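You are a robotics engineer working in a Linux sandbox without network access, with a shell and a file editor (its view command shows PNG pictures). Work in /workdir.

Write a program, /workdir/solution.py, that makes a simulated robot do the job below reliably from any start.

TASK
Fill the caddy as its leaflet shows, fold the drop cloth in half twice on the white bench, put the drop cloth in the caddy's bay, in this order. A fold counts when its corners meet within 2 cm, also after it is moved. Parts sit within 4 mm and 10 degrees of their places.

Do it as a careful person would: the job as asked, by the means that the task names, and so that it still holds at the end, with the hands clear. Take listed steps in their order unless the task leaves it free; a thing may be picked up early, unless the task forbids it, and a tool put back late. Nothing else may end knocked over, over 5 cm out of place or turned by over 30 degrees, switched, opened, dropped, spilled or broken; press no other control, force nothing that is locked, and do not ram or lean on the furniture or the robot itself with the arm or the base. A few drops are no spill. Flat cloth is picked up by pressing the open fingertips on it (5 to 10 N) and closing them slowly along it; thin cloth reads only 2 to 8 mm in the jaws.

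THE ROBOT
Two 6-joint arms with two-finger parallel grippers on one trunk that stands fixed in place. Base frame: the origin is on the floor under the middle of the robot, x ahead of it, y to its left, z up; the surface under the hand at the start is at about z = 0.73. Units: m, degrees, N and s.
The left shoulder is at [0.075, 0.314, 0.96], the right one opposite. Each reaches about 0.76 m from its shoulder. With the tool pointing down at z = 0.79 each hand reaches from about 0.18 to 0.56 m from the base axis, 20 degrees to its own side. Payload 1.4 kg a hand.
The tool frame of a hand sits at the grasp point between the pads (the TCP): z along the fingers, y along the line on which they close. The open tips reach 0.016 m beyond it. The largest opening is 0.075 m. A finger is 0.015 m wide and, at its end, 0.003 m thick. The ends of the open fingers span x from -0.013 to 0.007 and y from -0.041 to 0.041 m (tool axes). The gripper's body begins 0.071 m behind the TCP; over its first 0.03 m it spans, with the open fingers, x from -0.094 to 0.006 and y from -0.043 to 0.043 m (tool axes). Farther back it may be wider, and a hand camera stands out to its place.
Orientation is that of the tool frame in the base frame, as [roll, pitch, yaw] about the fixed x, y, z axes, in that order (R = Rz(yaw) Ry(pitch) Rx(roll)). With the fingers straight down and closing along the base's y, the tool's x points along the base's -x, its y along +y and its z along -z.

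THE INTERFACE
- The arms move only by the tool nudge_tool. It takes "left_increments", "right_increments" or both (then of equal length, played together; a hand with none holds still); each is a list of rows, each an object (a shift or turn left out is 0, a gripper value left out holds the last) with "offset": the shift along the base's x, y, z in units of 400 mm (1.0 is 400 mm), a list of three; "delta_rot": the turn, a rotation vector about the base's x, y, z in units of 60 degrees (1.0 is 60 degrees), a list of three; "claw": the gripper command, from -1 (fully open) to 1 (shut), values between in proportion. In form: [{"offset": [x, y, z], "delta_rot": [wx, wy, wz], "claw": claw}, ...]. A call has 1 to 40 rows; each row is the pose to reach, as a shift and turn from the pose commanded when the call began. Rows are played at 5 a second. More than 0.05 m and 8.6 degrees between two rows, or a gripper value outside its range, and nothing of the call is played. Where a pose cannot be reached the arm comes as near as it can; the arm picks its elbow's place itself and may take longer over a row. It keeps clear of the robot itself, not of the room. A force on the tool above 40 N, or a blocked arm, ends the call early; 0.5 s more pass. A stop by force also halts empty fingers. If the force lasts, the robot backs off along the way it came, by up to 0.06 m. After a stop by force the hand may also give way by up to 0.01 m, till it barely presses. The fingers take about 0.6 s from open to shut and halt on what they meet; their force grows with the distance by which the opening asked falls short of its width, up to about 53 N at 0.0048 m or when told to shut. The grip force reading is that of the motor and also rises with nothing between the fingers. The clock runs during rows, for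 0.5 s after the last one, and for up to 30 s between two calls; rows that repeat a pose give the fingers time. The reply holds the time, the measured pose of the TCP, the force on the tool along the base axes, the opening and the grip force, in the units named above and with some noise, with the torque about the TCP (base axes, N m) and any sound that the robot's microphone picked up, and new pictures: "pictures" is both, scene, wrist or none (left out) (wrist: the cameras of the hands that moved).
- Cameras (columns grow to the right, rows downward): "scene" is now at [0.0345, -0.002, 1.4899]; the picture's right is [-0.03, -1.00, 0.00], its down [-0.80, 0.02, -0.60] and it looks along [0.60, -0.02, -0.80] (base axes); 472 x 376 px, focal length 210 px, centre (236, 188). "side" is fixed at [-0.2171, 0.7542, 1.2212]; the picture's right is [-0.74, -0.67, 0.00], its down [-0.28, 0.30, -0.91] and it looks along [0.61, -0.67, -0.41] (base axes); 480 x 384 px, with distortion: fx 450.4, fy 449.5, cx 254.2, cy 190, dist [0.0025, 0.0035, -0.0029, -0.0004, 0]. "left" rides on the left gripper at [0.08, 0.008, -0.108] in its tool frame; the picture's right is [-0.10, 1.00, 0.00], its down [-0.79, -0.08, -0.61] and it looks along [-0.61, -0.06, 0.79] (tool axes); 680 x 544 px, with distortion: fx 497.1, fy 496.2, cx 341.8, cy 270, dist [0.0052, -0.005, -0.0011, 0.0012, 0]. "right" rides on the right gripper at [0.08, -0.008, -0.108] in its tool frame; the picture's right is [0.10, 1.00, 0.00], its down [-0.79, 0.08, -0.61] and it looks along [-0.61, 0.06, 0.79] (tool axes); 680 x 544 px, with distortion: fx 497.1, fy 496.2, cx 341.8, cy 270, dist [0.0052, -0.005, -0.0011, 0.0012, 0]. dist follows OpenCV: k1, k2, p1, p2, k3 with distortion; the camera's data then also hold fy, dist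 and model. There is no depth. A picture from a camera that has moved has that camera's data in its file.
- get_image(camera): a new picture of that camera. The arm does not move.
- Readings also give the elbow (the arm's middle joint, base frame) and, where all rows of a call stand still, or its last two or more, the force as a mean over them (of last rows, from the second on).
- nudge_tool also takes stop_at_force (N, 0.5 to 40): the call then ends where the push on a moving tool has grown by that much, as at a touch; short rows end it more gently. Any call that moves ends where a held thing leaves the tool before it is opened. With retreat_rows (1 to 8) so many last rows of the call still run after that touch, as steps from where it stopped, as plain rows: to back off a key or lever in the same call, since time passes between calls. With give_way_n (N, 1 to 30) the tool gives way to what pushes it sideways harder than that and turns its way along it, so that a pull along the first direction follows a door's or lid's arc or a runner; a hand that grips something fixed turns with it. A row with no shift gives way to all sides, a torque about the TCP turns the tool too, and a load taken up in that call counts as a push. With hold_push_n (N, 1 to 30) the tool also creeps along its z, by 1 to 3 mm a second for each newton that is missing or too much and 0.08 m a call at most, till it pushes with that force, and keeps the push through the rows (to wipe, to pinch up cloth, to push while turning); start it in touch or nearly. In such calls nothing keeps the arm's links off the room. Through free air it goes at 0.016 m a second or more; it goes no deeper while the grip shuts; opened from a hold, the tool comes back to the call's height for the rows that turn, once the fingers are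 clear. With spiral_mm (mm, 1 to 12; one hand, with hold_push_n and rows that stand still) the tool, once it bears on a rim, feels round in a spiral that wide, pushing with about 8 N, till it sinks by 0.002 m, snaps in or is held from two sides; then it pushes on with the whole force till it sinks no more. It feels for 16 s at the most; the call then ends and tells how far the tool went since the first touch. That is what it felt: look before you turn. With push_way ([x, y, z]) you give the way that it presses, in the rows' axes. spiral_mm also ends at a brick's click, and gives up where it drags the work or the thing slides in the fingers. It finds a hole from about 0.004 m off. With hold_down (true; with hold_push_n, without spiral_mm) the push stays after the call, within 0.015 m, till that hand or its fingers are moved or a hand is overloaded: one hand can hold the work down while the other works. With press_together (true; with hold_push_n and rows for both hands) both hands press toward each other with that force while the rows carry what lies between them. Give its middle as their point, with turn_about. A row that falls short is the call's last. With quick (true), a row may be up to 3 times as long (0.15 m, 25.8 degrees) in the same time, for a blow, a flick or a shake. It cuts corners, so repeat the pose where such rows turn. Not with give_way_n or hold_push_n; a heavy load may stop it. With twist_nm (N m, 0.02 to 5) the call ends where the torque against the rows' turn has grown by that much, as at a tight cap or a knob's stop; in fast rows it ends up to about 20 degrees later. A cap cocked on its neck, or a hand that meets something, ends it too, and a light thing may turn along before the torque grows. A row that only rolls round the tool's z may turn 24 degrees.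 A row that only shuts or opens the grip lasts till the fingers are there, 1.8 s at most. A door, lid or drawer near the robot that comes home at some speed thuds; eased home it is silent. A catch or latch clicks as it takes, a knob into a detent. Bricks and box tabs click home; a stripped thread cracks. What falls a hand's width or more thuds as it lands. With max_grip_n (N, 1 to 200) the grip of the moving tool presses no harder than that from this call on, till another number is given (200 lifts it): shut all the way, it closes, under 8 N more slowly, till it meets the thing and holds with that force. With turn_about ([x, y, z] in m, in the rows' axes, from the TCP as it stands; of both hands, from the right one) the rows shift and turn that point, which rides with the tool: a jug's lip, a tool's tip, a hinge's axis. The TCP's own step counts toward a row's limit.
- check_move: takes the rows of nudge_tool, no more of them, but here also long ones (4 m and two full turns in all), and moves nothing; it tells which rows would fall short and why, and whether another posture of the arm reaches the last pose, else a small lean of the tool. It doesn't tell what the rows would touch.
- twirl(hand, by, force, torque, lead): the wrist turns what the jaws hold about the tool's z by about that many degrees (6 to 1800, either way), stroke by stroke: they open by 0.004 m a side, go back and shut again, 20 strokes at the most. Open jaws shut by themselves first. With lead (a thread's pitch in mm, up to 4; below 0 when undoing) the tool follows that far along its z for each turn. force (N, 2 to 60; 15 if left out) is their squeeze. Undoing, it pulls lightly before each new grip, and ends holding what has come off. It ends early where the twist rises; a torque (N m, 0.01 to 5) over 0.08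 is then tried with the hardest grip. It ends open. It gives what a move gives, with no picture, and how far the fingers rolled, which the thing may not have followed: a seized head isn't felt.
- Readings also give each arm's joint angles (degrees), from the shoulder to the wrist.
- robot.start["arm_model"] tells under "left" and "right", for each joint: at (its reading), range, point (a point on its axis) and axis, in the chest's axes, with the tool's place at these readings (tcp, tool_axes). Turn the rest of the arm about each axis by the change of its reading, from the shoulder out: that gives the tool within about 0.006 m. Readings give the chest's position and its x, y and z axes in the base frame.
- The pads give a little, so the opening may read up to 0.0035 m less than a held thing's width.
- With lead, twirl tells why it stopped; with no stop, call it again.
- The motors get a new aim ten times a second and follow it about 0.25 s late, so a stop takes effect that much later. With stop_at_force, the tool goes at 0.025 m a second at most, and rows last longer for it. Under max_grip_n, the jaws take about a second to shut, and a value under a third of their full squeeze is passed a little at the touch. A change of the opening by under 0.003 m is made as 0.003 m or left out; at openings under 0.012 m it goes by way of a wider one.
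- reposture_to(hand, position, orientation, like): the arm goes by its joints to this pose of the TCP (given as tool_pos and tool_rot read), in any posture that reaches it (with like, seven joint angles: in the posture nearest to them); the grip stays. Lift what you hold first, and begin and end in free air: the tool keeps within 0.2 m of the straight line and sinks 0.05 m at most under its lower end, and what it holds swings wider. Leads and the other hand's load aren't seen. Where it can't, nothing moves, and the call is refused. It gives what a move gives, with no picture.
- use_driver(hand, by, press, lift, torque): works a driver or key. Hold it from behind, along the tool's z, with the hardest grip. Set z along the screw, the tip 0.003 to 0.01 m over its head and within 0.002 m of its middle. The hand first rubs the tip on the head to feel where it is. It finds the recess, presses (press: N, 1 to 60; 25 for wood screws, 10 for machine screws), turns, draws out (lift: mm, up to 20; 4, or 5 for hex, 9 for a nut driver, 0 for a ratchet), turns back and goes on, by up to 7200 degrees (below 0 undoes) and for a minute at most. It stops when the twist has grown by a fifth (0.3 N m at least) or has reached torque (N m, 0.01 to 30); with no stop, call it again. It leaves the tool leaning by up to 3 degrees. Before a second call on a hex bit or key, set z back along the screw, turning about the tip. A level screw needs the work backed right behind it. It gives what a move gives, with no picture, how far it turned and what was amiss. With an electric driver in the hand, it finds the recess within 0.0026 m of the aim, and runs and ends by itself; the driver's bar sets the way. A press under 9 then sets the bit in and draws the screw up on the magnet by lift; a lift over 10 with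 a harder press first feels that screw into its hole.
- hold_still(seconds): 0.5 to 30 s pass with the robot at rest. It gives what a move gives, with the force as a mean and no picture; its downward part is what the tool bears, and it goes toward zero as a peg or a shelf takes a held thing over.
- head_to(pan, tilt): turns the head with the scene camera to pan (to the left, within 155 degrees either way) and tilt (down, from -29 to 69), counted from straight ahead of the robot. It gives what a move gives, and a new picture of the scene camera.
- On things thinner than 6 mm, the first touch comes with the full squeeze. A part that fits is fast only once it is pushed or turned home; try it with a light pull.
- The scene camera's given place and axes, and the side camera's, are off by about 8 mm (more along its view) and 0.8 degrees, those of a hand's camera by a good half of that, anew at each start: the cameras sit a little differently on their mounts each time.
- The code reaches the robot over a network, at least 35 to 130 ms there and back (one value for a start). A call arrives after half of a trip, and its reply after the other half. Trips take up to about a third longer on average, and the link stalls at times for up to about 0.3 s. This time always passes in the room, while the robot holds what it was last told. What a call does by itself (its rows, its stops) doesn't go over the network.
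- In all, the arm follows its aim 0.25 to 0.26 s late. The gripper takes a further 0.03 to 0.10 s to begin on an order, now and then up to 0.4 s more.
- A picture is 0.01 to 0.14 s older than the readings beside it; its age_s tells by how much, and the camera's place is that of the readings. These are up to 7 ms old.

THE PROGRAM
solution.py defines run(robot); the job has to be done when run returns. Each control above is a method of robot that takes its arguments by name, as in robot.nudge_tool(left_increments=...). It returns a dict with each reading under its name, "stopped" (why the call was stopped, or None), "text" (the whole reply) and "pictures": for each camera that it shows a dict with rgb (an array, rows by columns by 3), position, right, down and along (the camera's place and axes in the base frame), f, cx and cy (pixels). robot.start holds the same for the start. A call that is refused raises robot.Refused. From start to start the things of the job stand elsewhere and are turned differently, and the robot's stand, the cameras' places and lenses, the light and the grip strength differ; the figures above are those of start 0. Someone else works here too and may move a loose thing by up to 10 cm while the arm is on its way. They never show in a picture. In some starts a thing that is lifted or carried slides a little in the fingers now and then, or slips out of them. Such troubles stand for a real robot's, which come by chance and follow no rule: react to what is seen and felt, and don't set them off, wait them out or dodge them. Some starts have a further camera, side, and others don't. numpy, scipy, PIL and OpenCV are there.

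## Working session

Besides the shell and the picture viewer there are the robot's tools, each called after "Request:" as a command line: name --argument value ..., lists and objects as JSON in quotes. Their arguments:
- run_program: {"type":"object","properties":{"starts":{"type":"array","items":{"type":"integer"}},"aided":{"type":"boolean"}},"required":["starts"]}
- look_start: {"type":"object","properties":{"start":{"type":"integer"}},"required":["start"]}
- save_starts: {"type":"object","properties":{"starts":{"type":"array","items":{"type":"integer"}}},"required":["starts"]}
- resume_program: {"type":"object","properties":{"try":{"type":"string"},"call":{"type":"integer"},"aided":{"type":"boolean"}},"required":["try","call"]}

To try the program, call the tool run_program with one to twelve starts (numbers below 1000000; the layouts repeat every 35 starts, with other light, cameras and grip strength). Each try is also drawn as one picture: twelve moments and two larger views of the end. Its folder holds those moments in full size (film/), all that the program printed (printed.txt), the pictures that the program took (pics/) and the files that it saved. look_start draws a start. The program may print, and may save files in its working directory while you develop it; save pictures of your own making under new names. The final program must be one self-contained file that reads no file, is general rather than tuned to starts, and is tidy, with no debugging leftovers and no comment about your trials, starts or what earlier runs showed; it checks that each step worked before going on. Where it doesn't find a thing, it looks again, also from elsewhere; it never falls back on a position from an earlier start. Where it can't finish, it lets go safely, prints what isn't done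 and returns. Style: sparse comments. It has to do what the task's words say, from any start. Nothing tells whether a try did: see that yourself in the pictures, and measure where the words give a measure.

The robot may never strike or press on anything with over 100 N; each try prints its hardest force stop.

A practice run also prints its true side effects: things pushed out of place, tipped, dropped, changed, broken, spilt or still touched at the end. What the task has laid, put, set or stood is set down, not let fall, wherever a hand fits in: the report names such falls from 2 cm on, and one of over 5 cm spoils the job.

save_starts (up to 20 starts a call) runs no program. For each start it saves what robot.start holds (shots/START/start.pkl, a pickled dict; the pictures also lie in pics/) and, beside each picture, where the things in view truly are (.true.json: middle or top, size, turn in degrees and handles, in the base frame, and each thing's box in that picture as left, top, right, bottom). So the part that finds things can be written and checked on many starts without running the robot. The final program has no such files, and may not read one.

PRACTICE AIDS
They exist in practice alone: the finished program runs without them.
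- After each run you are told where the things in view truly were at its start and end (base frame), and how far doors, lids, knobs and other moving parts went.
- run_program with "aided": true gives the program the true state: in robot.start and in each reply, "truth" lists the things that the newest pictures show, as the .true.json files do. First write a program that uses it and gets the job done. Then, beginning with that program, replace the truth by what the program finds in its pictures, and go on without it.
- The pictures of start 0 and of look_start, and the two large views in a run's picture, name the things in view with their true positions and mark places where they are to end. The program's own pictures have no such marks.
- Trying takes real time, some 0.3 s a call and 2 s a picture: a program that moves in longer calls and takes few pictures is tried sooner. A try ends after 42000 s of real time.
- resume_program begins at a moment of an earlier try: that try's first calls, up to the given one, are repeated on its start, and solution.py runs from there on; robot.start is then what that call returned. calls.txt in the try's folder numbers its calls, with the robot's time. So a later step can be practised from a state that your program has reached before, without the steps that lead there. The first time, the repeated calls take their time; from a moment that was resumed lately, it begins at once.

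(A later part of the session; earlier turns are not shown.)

```bash
cd /workdir && ls && wc -l src/*.py dev/*.py | tail -80 && cat mk.sh
```

```text
__pycache__
dev
exp
mk.sh
pics
runs
shots
solution.py
src
start0
states
tile.py
v
   119 src/a_base.py
   241 src/b_arm.py
   193 src/c_view.py
   198 src/d_marks.py
   170 src/e_world.py
   150 src/f_hands.py
   269 src/g_parts.py
   143 src/h_grasp.py
   321 src/i_fill.py
    54 src/p_cloth.py
     6 dev/dry.py
    29 dev/dry2.py
    31 dev/dry3.py
    37 dev/dry_fill.py
    12 dev/dryc.py
    22 dev/fake.py
    21 dev/grid.py
    14 dev/hang.py
    19 dev/lagdata.py
    77 dev/lib.py
    10 dev/mkstates.py
    15 dev/plan_view.py
    60 dev/rec.py
    20 dev/sheet.py
     9 dev/show_sv.py
    25 dev/t_cal.py
     8 dev/t_find.py
    16 dev/t_held.py
    31 dev/t_kin.py
    46 dev/t_kin2.py
    29 dev/t_plan.py
    24 dev/t_room.py
    15 dev/t_sv.py
     6 dev/x1.py
    71 dev/x10.py
    82 dev/x11.py
    81 dev/x12.py
    94 dev/x13.py
   127 dev/x14.py
    56 dev/x2.py
    78 dev/x3.py
   100 dev/x4.py
    21 dev/x5.py
   122 dev/x6.py
   134 dev/x7.py
   116 dev/x8.py
   126 dev/x9.py
    91 dev/xb.py
   132 dev/xt.py
    23 dev/y1.py
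    63 dev/y2.py
    36 dev/y3.py
     9 dev/y4.py
  4002 total
#!/bin/bash
# mk.sh driver : src + dev harness + experiment driver -> solution.py
cat /workdir/src/*.py /workdir/dev/rec.py /workdir/dev/$1.py > /workdir/solution.py && python -m py_compile /workdir/solution.py
```

```bash
cd /workdir && cat dev/xb.py
```

```text
if 'Fake' not in globals(): Fake = int
def setup(robot):
    w = fresh_state(Worker, Recorder(robot)); oc = np.array(w.robot.truth['drop cloth']['own_corners'])
    true = Sheet([*oc.mean(0)[:2], bearing(oc[3] + oc[2] - oc[0] - oc[1])]); sh = Sheet(w.world.sheet.place)
    w.mine = lambda p: sh.world(true.local(np.array(p)))
    for c in PAINTS:
        t = w.robot.truth.get(c + ' paint pot')
        if t and not isinstance(robot, Fake): w.world.parts[c] = Part(c, w.mine(t['centre']) - [0, 0, .022])
    return w
def show(w, tag, cams=('scene',)):
    c, top, op = corners_now(w, cams); log('   CLOTH', tag, w.robot.n, 't %.0f' % w.reply['time'], c.round(3).tolist(), top, op); return w.mine(c)
def plan(w, tips, wishes, *a, most=.014, **k):
    t = time.time(); poses, lack = fit_attitudes(w.world, tips, wishes, *a, **k)
    dev = lambda R, wish: (lambda d: '%d/%d' % (np.degrees(wrap(d[0])), np.degrees(norm(d[1:]))))(attitude_of(R) - wish)
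    log('   GAPS %.3f' % lack, ' | '.join(' '.join(dev(R[i], wishes[arm][i]) for i in ((-1,) if len(R) < 10 else (3, 6, 9, -1))) for arm, (p, R) in poses.items()))
    if lack > most: raise Trouble('lack')
    return poses
class Nip:
    def __init__(s, a, point, heading, opening, lean, inward=None, tilt=0):
        radial = bearing(point - a.base); s.a, s.point, s.opening, s.slide, s.roll = a, point, opening, np.zeros(3), 0
        s.heading = radial + wrap(heading - radial); s.wish = attitude(s.heading, radians(lean))
        if inward is not None:
            t = radians(tilt); s.slide = opening / 2 * (inward * (2 - cos(t)) - UP * sin(t)); s.roll = np.sign(inward @ level(heading + pi / 2)) * sin(t); s.wish[1:] += t * inward[:2]
def pinch(w, nips, force=6, rows=6, least=0):
    arms = [n.a for n in nips]
    poses = plan(w, {n.a: n.point - np.outer([1, 0], n.slide) for n in nips}, {n.a: [n.wish] * 2 for n in nips}, [3, .5, .5], .04, {n.a: n.roll for n in nips})
    for n in nips: n.pose = tip_pose(n.point - n.slide, attitude_of(poses[n.a][1][1]))
    at = lambda dz, out=0: {n.a: n.a.raised(n.pose[0] + out * n.a.side * NORTH, n.pose[1], n.pose[0][2] + dz) for n in nips}
    if max(norm(a.pose()[0] - p) for a, (p, R) in at(0).items()) > .07: w.travel(at(.05, .03 * (len(nips) - 1)), openings={n.a: n.opening for n in nips})
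    w.reach(at(.015), tries=1, openings={n.a: n.opening for n in nips}); w.reach(at(.006), .0015, speed=.25, pictures='wrist'); note(w, 'over', *arms)
    log('   goal', [n.pose[0] for n in nips], [round(n.opening, 4) for n in nips])
    q0 = {a: a.aim - a.q for a in arms}
    w.move({a: a.line([(p - .004 * UP, R)]) for a, (p, R) in at(0).items()}, .15, free=False); note(w, 'touched', *arms)
    for attempt in range(3):
        goal = {a: push_aim(a, -force * UP) for a in arms}; left = {n.a: min(1, n.a.width / n.opening) for n in nips}
        w.send({a: list(np.linspace(a.aim, goal[a], 4)[1:]) for a in arms}, {a: min(a.width, n.opening) for a, n in zip(arms, nips)}); note(w, 'pressed', *arms)
        dq = {n.a: n.a.joints(n.a.pose()[0] + n.slide * left[n.a], n.a.pose()[1]) - n.a.q for n in nips}; k = max(2, round(rows * max(left.values()))); t = np.arange(1, k + 1) / k
        ok = w.send({a: list(goal[a] + np.outer(t, dq[a])) for a in arms}, {n.a: n.opening * left[n.a] * (1 - t) for n in nips}); note(w, 'closed', *arms)
        if ok: break
    if arms[-1].width < least:
        show(w, 'thin', (arms[-1].name,)); w.send({a: [a.aim] * rows for a in arms}, {n.a: n.opening * np.arange(1, rows + 1) / rows for n in nips}); w.send({a: list(np.linspace(a.aim, a.q + a.lag[:, 0], 3)) for a in arms})
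        w.move({a: a.line([at(.02)[a]]) for a in arms}, .4, pictures='wrist'); show(w, 'undone'); return False
    if ok: w.send({a: list(np.linspace(a.aim, a.q + a.lag[:, 0], 3)) for a in arms}, pictures='wrist')
    note(w, 'eased', *arms); return True
def tip_now(a): p, R = a.pose(); return p + R @ [.001, 0, .0145]
def drape(w, arms, hang, goal, way, spin, back=20, stretch=0, floor=BENCH, high=0, lead=.05, drag=.015, vary=False, keep=()):
    tips = np.array([tip_now(a) for a in arms]); mid = tips.mean(0); offs = (tips - mid) * [1, 1, 0]; offs += unit(offs) * stretch / 2
    begin = goal - way * (hang + drag + .5 * lead); top = max(floor + hang + .024, high); bent = at_height(begin + way * lead, floor + hang - .018); end = at_height(goal, floor + .009)
    keys = [(at_height(mid, z), 0) for z in (mid[2], BENCH + .25 * hang, BENCH + .65 * hang, BENCH + hang + .024)]
    keys += [(at_height(mid + t * (begin - mid), top), t) for t in (.33, .66, 1)] + [(at_height(begin, floor + hang + .012), 1)]
    keys += [(bent + t * (end - bent), 1) for t in (0, .25, .5, .75, 1)]
    way_of = {a: np.array([c + about(UP, spin * t) @ off for c, t in keys]) for a, off in zip(arms, offs)}; wishes = {}
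    for a in arms:
        now = attitude_of(a.pose()[1]); now[0] = bearing(tip_now(a) - a.base) + wrap(now[0] - bearing(tip_now(a) - a.base))
        wishes[a] = np.array([[now[0] + spin * t, *((about(UP, spin * t) @ [*now[1:], 0])[:2] - radians(back) * way[:2] * np.clip((k - 8) / 4, 0, 1))] for k, (c, t) in enumerate(keys)])
    weights = np.full((len(keys), 3), .4); weights[:, 0] = .8; weights[0] = 10; weights[6:9] = 1.2, .8, .8
    poses = plan(w, way_of, wishes, weights, 0.); first = 1
    for last, speed in ((4, .5), (7, .5), (9, .25), (13, .4)):
        if last == 7 and vary:
            for more in (.008, -.008, 0):
                w.move({a: a.line([(p[3] + more / 2 * unit(off), R[3])]) for (a, (p, R)), off in zip(poses.items(), offs)}, .3); note(w, 'arc 5', *arms); show(w, 'arc', ('side',))
        w.move({a: a.line(list(zip(p[first:last], R[first:last]))) for a, (p, R) in poses.items()}, speed, rest=2 * (last == 7), pictures='both' if last != 9 else 'scene'); note(w, 'arc %d' % last, *arms); first = last
        show(w, 'arc', ('side',) if last != 13 else ('scene',))
        if last == 4 and min(a.width for a in arms) < .0007: raise Trouble('lost')
    arms = [a for a in arms if a not in keep]; w.grip({a: .024 for a in arms}, 2)
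    out = {a: (a.pose()[0] - .025 * a.pose()[1][:, 2] + .012 * way, a.pose()[1]) for a in arms}
    w.move({a: a.line([a.raised(*pose, pose[0][2] + dz) for dz in (.001, .05)]) for a, pose in out.items()}, .4, pictures='wrist')
def room(w):
    b = w.world.board.world([[x, y, 0] for x in (-.075, .075) for y in (-.145, .145)]); c = w.world.caddy.world([[x, y, 0] for x in (-.105, .105) for y in (-.188, .188)])
    return c[:, 1].max(), b[:, 1].min()
THETA = float(os.environ.get('THETA', 52)); CX = float(os.environ.get('CX', .405))
def fold1(w, size, drag):
    sh = w.world.sheet; hx, hy = Sheet.HALF; ex, ey = sh.frame[1].T[:2]; w.park(*w.arms); low, high = room(w)
    C = np.array([max(CX, sh.place[0] - .075), np.clip(0, low + .18, high - .18), BENCH]); m = w.mirror = -1 if C[1] > 0 else 1; way = level(m * radians(THETA)); spin = m * radians(THETA) - sh.place[2]
    pinch(w, [Nip(a, sh.world([0, a.side * (hy - .016), .001]), bearing(-a.side * ey), size, 15) for a in w.arms]); show(w, 'pinched')
    drape(w, w.arms, hx - .014, C + way * .085, way, spin, 35, lead=.04, drag=drag)
    c = show(w, 'FOLD1', ('side', 'scene')); log('   FOLD1 errors', size, [np.round([(p - q) @ way, (p - q) @ np.cross(UP, way), p[2] - q[2]], 3) for p, q in ((c[0], c[3]), (c[1], c[2]))], 'centre off', ((c.mean(0) + .1 * way - C) @ np.c_[way, np.cross(UP, way)]).round(3))
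    if isinstance(w.robot, Fake): c = np.array([C - .1 * way + s * hy * np.cross(UP, way) for s in (1, -1, -1, 1)]) + .003 * UP
    if max(norm(c[0] - c[3]), norm(c[1] - c[2])) > .045: raise Trouble('fold 1 too bad')
    return c
def rel(c, way): return ((c - c.mean(0)) @ np.c_[way, np.cross(UP, way), UP] * 1000).round().astype(int).tolist()
def spread(c): return round(1000 * max(norm(p - q) for p in c for q in c))
def say(w, tag, way, cams=('side',)):
    c = show(w, tag, cams if 'side' in w.robot.start['pictures'] else ('scene',)); log('   >>', tag, spread(c), str(rel(c, way)).replace(' ', ''), 'z %d' % (1000 * (c[:, 2].min() - BENCH))); return c
def heading_now(a): now = attitude_of(a.pose()[1]); radial = bearing(tip_now(a) - a.base); now[0] = radial + wrap(now[0] - radial); return now
def follow(w, a, tips, wishes, stages, firm=()):
    tips = np.array([tip_now(a)] + tips); wishes = np.array([heading_now(a)] + wishes); weights = np.full((len(tips), 3), .5); weights[:, 0] = 1; weights[0] = 10
    for k in firm: weights[k] = 2, 1, 1
    p, R = plan(w, {a: tips}, {a: wishes}, weights, 0.)[a]; first = 1
    for last, speed, tag in stages:
        w.move({a: a.line(list(zip(p[first:last + 1], R[first:last + 1])))}, speed, rest=3 * (tag == 'hang'), pictures='wrist' if tag in ('hang', 'laid') else 'none'); first = last + 1; note(w, tag, a); yield tag
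```

```bash
cd /workdir && cat dev/x14.py
```

```text
exec(open('/workdir/dev/xb.py').read())
TH1, TH2 = (radians(float(os.environ.get(k, v))) for k, v in (('TH1', 30), ('TH2', 92))); CX = float(os.environ.get('CX', .43)); KX = float(os.environ.get('KX', .305)); W = .294
ints = lambda a: str((1000 * np.asarray(a)).round().astype(int).tolist()).replace(' ', '')
fake = lambda w: isinstance(w.robot, Fake)
def near(a, point, heading): radial = bearing(point - a.base); return radial + wrap(heading - radial)
def sidle(w, a, pose, **k):
    other, = set(w.arms) - {a}; best = -1, None
    for back in (0, .09, .18, .24):
        try:
            via = pose[0] - back * level(bearing(pose[0] - a.base)) + .3 * back * UP, pose[1]
            if trunk_clearance(a, hand_spheres(OPEN), *via) < .012: via = pose[0] + back * (a.side * NORTH + .3 * UP), pose[1]
            path = w.route(a, via); path = np.vstack([path, a.line([pose], path[-1])])
        except Trouble: continue
        best = max(best, (arms_gap({a: path, other: other.q}, .05).min(), path), key=lambda o: o[0])
        if best[0] > .018: break
    log('   GAPS sidle %.3f back %.2f' % (best[0], back))
    if best[0] < .005: raise Trouble('no way')
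    w.move({a: best[1]}, **k)
def first(w):
    sh = w.world.sheet; hx, hy = Sheet.HALF; ex, ey = sh.frame[1].T[:2]; w.park(*w.arms); low, high = room(w)
    C = np.array([max(CX, sh.place[0] - .06), np.clip(-.02, low + .17, high - .17), BENCH]); n = level(TH1); e = np.cross(n, UP)
    pinch(w, [Nip(a, sh.world([0, a.side * (hy - .016), .001]), bearing(-a.side * ey), .042, 15) for a in w.arms])
    drape(w, w.arms, hx - .014, C + n * .085, n, TH1 - sh.place[2], 30, lead=.04, drag=.03, keep=(w.left,))
    c = show(w, 'FOLD1', ('side',)); log('   >> FOLD1', ints([(c[0] - c[3]) @ np.c_[e, n], (c[1] - c[2]) @ np.c_[e, n]]), 'K1 from left tip', ints((c[[0, 3]] - tip_now(w.left)) @ np.c_[e, n]))
    if fake(w): c = np.array([C - .095 * n + s * hy * e for s in (-1, 1, 1, -1)])
    return c, e, n
def hem(w, a, edge, inward, heading, bite, h, force, holder=None):
    opening = bite + .008; mid = at_height(edge + (opening / 2 - .008) * inward, BENCH)
    tips = {a: np.array([mid + .04 * UP, mid])}; wishes = {a: [attitude(near(a, mid, heading), radians(8))] * 2}
    if holder: tips[holder] = np.array([tip_now(holder) + .006 * UP] * 2); wishes[holder] = [heading_now(holder) - np.r_[0, .25 * level(heading)[:2]]] * 2
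    poses = plan(w, tips, wishes, [1.5, .5, .5], opening, {a: 0}, most=.025); base = attitude_of(poses[a][1][1]); y = poses[a][1][1][:, 1]; d = unit(y * [1, 1, 0] * np.sign(y @ inward)); inner = mid + opening / 2 * d
    def at(width, dz=0):
        t = np.arcsin(h / max(width, .025))
        return tip_pose(inner + width / 2 * (-d * cos(t) + UP * sin(t)) + (dz + .0027 * sin(t)) * UP, base + np.r_[0, t * d[:2]])
    if holder: w.move({holder: holder.line([(poses[holder][0][0], poses[holder][1][0])])}, .5)
    if norm(a.pose()[0] - at(opening, .03)[0]) > .08: sidle(w, a, at(opening, .04), openings={a: opening})
    w.reach({a: at(opening, .018)}, tries=1, openings={a: opening}); w.reach({a: at(opening, .01)}, .0012, speed=.25, tries=2, pictures='wrist'); note(w, 'over', a)
    w.move({a: a.line([at(opening, -.004)])}, .15, free=False); goal = push_aim(a, -force * UP); w.send({a: list(np.linspace(a.aim, goal, 3)[1:])}, max_grip_n=200); note(w, 'pressed', a); before = tip_now(a) + a.width / 2 * d; slope = a.pose()[1][2, 1] * np.sign(y @ inward) * opening
    goal = push_aim(a, -force * UP + .6 * force * d); widths = np.linspace(opening, 0, 9)[1:]; dq = np.array([a.joints(*at(x)) for x in widths]) - a.joints(*at(opening))
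    turning = (np.arange(6) > 2) & (np.abs(dq[-1]) > .03); goal = np.where(turning, a.q + a.lag[:, 0] + a.lag[:, 1] * np.sign(dq[-1]) + (goal - a.q - a.lag[:, 0]) / 2, goal)
    w.send({a: list(goal + dq)}, {a: widths}, pictures='wrist'); note(w, 'closing', a)
    w.send({a: list(np.linspace(a.aim, a.q + a.lag[:, 0], 3))}, {a: 0}); note(w, 'eased', a)
    c = show(w, 'hem', ('side',)); log('   >> hem', a.name, (bite, h, force), 'w', a.width, 'slope', ints(slope), 'slid', ints((tip_now(a) + a.width / 2 * d - before) @ d), ints((c - tip_now(a)) @ np.c_[d, np.cross(UP, d), UP]))
    return c
def let_go(w, a, e, wide=.045):
    p, R = a.pose(); out = R[:, 1] * np.sign(-R[:, 1] @ e); p = p + out * (wide - a.width) / 2
    w.send({a: a.lead(np.linspace(a.q, a.joints(p, R), 4)[1:])}, {a: np.linspace(a.width, wide, 4)[1:]}, pictures='wrist')
    w.move({a: a.line([(p - .045 * R[:, 2], R)])}, .3, pictures='wrist')
def second(w, c, e, n, bite, h, force, lean, height):
    a, b = w.right, w.left; inset = .015; over = .012; K = c[[0, 3]].mean(0); hem(w, a, K + inset * n, e, bearing(n), bite, h, force, holder=b)
    low, high = room(w); n2 = level(TH2); e2 = np.cross(n2, UP); spin = TH2 - TH1
    K = np.array([KX, np.clip(.02, low + .12, high - .215), BENCH])
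    tips = {h: tip_now(h) for h in (a, b)}; span = (tips[b] - tips[a]) @ n; hang = {a: W - bite + .004, b: W - .044}; ways, wishes = {}, {}
    for h, s in ((a, 0), (b, 1)):
        L = hang[h]; at = lambda x, z: K + x * e2 + (inset + s * span) * n2 + z * UP; rest = L - W / 2 - over; end = bite if h is a else .028
        top = at(-.015, L + .03); mid = (tips[a] + tips[b]) / 2; off = (tips[h] - mid) @ n * n; goal = K - .015 * e2 + (inset + span / 2) * n2
        keys = [tips[h]] + [at_height(mid + t * (goal - mid) + about(UP, spin * t) @ (off + (1 - t) * (tips[h] - mid) @ e * e), BENCH + f * (L + .03)) + k * e for t, f, k in ((.1, .2, .02), (.35, .55, .04), (.7, .85, .02))] + [top, at(-.015, L + .01)]
        keys += [at(.065, L - .03), at(.11, L - .09), at(W / 2 + over + .015, rest + .006)]
        z = height if h is a else .012; R = W / 2 + over + .015 - end
        keys += [at(end + R * (1 - t), z + (rest + .006 - z) * (1 - t ** 1.5)) for t in (.25, .5, .75, 1)]
        now = heading_now(h); ways[h] = np.array(keys); base = np.r_[(about(UP, spin) @ (.25 * n * (1 if h is a else -1)))[:2]]
        wishes[h] = np.array([np.r_[now[0] + spin * t, (1 - t) * now[1:] + t * base - u * radians(lean if h is a else 15) * e2[:2]] for t, u in zip((0, .1, .35, .7, 1, 1, 1, 1, 1, 1, 1, 1, 1), (0,) * 9 + (.2, .5, .8, 1))])
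    weights = np.full((13, 3), .4); weights[:, 0] = .8; weights[0] = 10; weights[-1] = 2, 1, 1; poses = plan(w, ways, wishes, weights, 0., most=.025); start = 1; shift = 0
    for last, speed in ((5, .5), (9, .35), (11, .35), (13, .3)):
        w.move({h: h.line([(p[i] + shift * (1, .7)[i == 11], R[i]) for i in range(start, last)]) for h, (p, R) in poses.items()}, speed, rest=2 * (last == 5), pictures='both' if last == 11 else 'none'); note(w, 'S %d' % last); start = last
        if last != 9: c = show(w, 'S', ('side',)); log('   >> S', last, ints((c - K) @ np.c_[e2, n2, UP]), 'w', a.width, b.width)
        if last == 11 and not fake(w): shift = np.clip((c[1] + c[2]) / 2 - K, -.04, .04) * [1, 1, 0]
    w.grip({b: .024}, 2); p, R = b.pose(); w.move({b: b.line([(p - .02 * R[:, 2] + .01 * n2, R), b.raised(p + .02 * n2, R, p[2] + .07)])}, .4)
    let_go(w, a, e2); c = say(w, f'FOLD2 {(lean, height)}', e2)
    return (np.array([K] * 4) if fake(w) else c), e2, n2
def take(w, c, e, n, bite, height, pull, depth, opening, lean):
    a, b = w.right, w.left; K = at_height(c.mean(0), BENCH); u = unit(cos(.5) * n + sin(.5) * e); B = K + .145 * e; w.park(a)
    inset = next((x for x in np.arange(.02, .065, .005) if norm((B + x * n - (bite / 2) * e - b.base)[:2]) < .478), .065)
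    c1 = hem(w, b, B + inset * n, -e, bearing(-n), bite, .005, 6); P = tip_now(b); L = (P - K) @ e
    top = P + height * UP + .3 * height * n - pull * height * e; E = top - .9 * inset * n; sag = (1 - np.sqrt(max(0, 1 - ((height - .012) / L) ** 2))) * L
    K2 = K + max(0, sag - pull * height) * e; along = unit((E - K2) * [1, 1, 0]); across = np.cross(UP, along); lift = opening / 2 * (sin(radians(lean)) * UP + cos(radians(lean)) * n) + .006 * UP
    end = K2 + depth * (.95 * along + across) + lift; entry = K2 + ((E - K2) @ along - .012) * along + depth * across + lift
    tips = {a: np.array([entry - .075 * u + .03 * UP, entry - .05 * u + .004 * UP, entry, end]), b: np.array([P, top, top, top])}; now = heading_now(b)
    wishes = {a: [attitude(near(a, K, bearing(e) - .2), radians(lean), bearing(u))] * 4, b: [now] + [np.r_[now[0], -.6 * n[:2] - .3 * e[:2]]] * 3}
    weights = np.array([[[1, 1, 1], [1.5, 2, 2], [2, 3, 3], [2, 3, 3]], [[10] * 3] + [[1, .4, .4]] * 3]); poses = plan(w, tips, wishes, weights, opening); at = lambda h, i: (poses[h][0][i], poses[h][1][i])
    w.move({b: b.line([at(b, 1)])}, .35); c2 = show(w, 'lifted', ('side',)); log('   >> lifted', (bite, height, pull), 'inset', ints(inset), 'w', b.width, ints((c2 - K2) @ np.c_[e, n, UP]))
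    sidle(w, a, at(a, 0), openings={a: opening}); w.reach({a: at(a, 1)}, .003, tries=2, pictures='both')
    w.move({a: a.line([at(a, 2)])}, .3, pictures='wrist'); note(w, 'entered', a); w.move({a: a.line([at(a, 3)])}, .2, pictures='wrist'); note(w, 'traced', a)
    c2 = show(w, 'traced', ('side',)); R = a.pose()[1]; log('   >> traced', (depth, opening), 'lean %.0f' % np.degrees(np.arccos(-R[2, 2])), ints((c2 - tip_now(a)) @ R))
    w.grip({a: 0}, 4, pictures='wrist'); w.grip({b: .03}, 2); p, R = b.pose(); w.move({b: b.line([(p - .03 * R[:, 2] + .02 * UP + .02 * n, R)])}, .5); w.park(b)
    c2 = show(w, 'held', ('side',)); log('   >> HELD', spread(c2), 'w', a.width, ints((c2 - tip_now(a)) @ a.pose()[1]))
    if a.width < .0015: raise Trouble('empty')
def lay_plan(w, K, e, n, floor, lean, depth):
    a = w.right; u = unit(.199 * n + .147 * e); flip = np.cross(e, n)[2]; hang = .247 - 1.3 * depth; end = at_height(K + 1.3 * depth * u, floor + .011); begin = end + (hang - .03) * u
    h1 = near(a, end, bearing(u) - flip * pi / 2); here, now = tip_now(a), heading_now(a); top = BENCH + hang + (.03 if floor == BENCH else .09); over = here + .1 * unit(np.r_[now[1:], 0]); z0 = floor + hang
    tips = [here] + [at_height(here + t * (over - here), here[2] + t * (top - here[2])) for t in (.33, .66, 1)] + [at_height(over + t * (begin - over), top) for t in (.33, .66, 1)] + [at_height(begin, z0 - .005)]
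    tips += [at_height(begin + t * (end - begin), z0 - .005 + f * (end[2] - z0 + .005)) for t, f in ((.2, .15), (.5, .45), (.8, .78), (1, 1))] + [end - .02 * u + .035 * UP]
    wishes = [now] + [np.r_[now[0], t * now[1:]] for t in (.85, .7, .5)] + [np.r_[now[0] + t * (h1 - now[0]), .5 * (1 - t) * now[1:] + .4 * t * u[:2]] for t in (.33, .66, 1, 1)] + [np.r_[h1, (.4 + t * (radians(lean) - .4)) * u[:2]] for t in (0, .3, .7, 1, 1)]
    weights = np.full((13, 3), .4); weights[:, 0] = 1; weights[0] = 10; weights[11] = 1.5, 1, 1; t0 = time.time()
    poses, lack = fit_attitudes(w.world, {a: np.array(tips)}, {a: np.array(wishes)}, weights, .01); p, R = poses[a]; d = attitude_of(R[11]) - wishes[11]; d[0] = wrap(d[0])
    log('   GAPS lay %.3f flip %d dev' % (lack, round(flip)), np.degrees(d).round(), '%.1fs' % (time.time() - t0)); return 100 * lack + abs(d[0]) + norm(d[1:]), p, R, u, e
def lay(w, cost, p, R, u, e, tag):
    a = w.right; first = 1
    if cost > 3: raise Trouble('no lay')
    for last, speed, step in ((3, .5, 'hang'), (7, .5, 'over'), (11, .35, 'laid')):
        w.move({a: a.line(list(zip(p[first:last + 1], R[first:last + 1])))}, speed, rest=2 * (step == 'hang'), pictures='both' if step != 'over' else 'none'); first = last + 1; note(w, step, a)
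        if step != 'over': say(w, step, e)
    got = np.degrees(heading_now(a)[1:] @ u[:2]); w.grip({a: .016}, 2); q, S = a.pose(); w.move({a: a.line([(q - .02 * S[:, 2], S), (p[12], R[12])])}, .3, pictures='wrist')
    return say(w, f'{tag} got {got:.0f}', e)
def stow(w, lean, depth):
    a = w.right; cad = w.world.caddy; ex, ey = cad.frame[1].T[:2]; bay = cad.world([0, .055, 0])
    options = [lay_plan(w, bay - .062 * e - .088 * n, e, n, BENCH + Caddy.FLOOR, lean, depth) for e in (ex, -ex) for n in (ey, -ey)]
    best = min(options, key=lambda o: o[0]); log('   >> bay cost', [round(o[0], 2) for o in options])
    c = lay(w, *best, 'BAY'); log('   >> in bay', ints(cad.local(c) - [0, .055, 0]))
    w.travel({a: w.viewpoint(a, bay, .36, 0, 0, lowest=.88)}, pictures='wrist')
F = [(.042, .003, 5, 25, .022), (.052, .003, 5, 25, .022), (.042, .004, 4, 25, .016), (.052, .004, 4, 25, .03), (.034, .003, 5, 25, .018)]
T = [(.035, .065, .3, .02, .028, 55), (.06, .05, .3, .02, .028, 55), (.035, .085, .45, .026, .034, 55), (.045, .05, .2, .026, .024, 58), (.06, .062, .5, .022, .036, 50)]
PLANS = {s: (k % 5, [((k + j * 2 + k // 5) % 5, (45, 25, 52, 10)[(k + j) % 4]) for j in range(3)]) for k, s in enumerate((1, 2, 3, 5, 7, 8, 12, 13, 15, 16))}
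def run(robot):
    w = setup(robot); t0 = time.time(); w.robot.head_to(pan=0, tilt=60); f, tries = PLANS.get(START, PLANS[1])
    for name in Caddy.HOLES: w.world.parts['seat', name] = w.world.seat(name)
    try:
        c, e, n = second(w, *first(w), *F[f]); home = at_height(c.mean(0), BENCH)
        for j, (k, lean) in enumerate(tries):
            if spread(c) > 55: raise Trouble('too bad')
            if fake(w) and j == 1: continue
            take(w, c, e, n, *T[k])
            if j == 2: stow(w, 45, T[k][3]); break
            c2 = lay(w, *lay_plan(w, home, e, n, BENCH, lean, T[k][3]), f'REL lean {lean}'); d = c2 - c; log('   >> change', ints((d - d.mean(0)) @ np.c_[e, n]), 'mean', ints((c2.mean(0) - home) @ np.c_[e, n]))
            if not fake(w): c = c2
    except Exception: log(traceback.format_exc()); print('ERR')
    finally: log('real %.0f sim %.0f' % (time.time() - t0, w.reply['time']))
```

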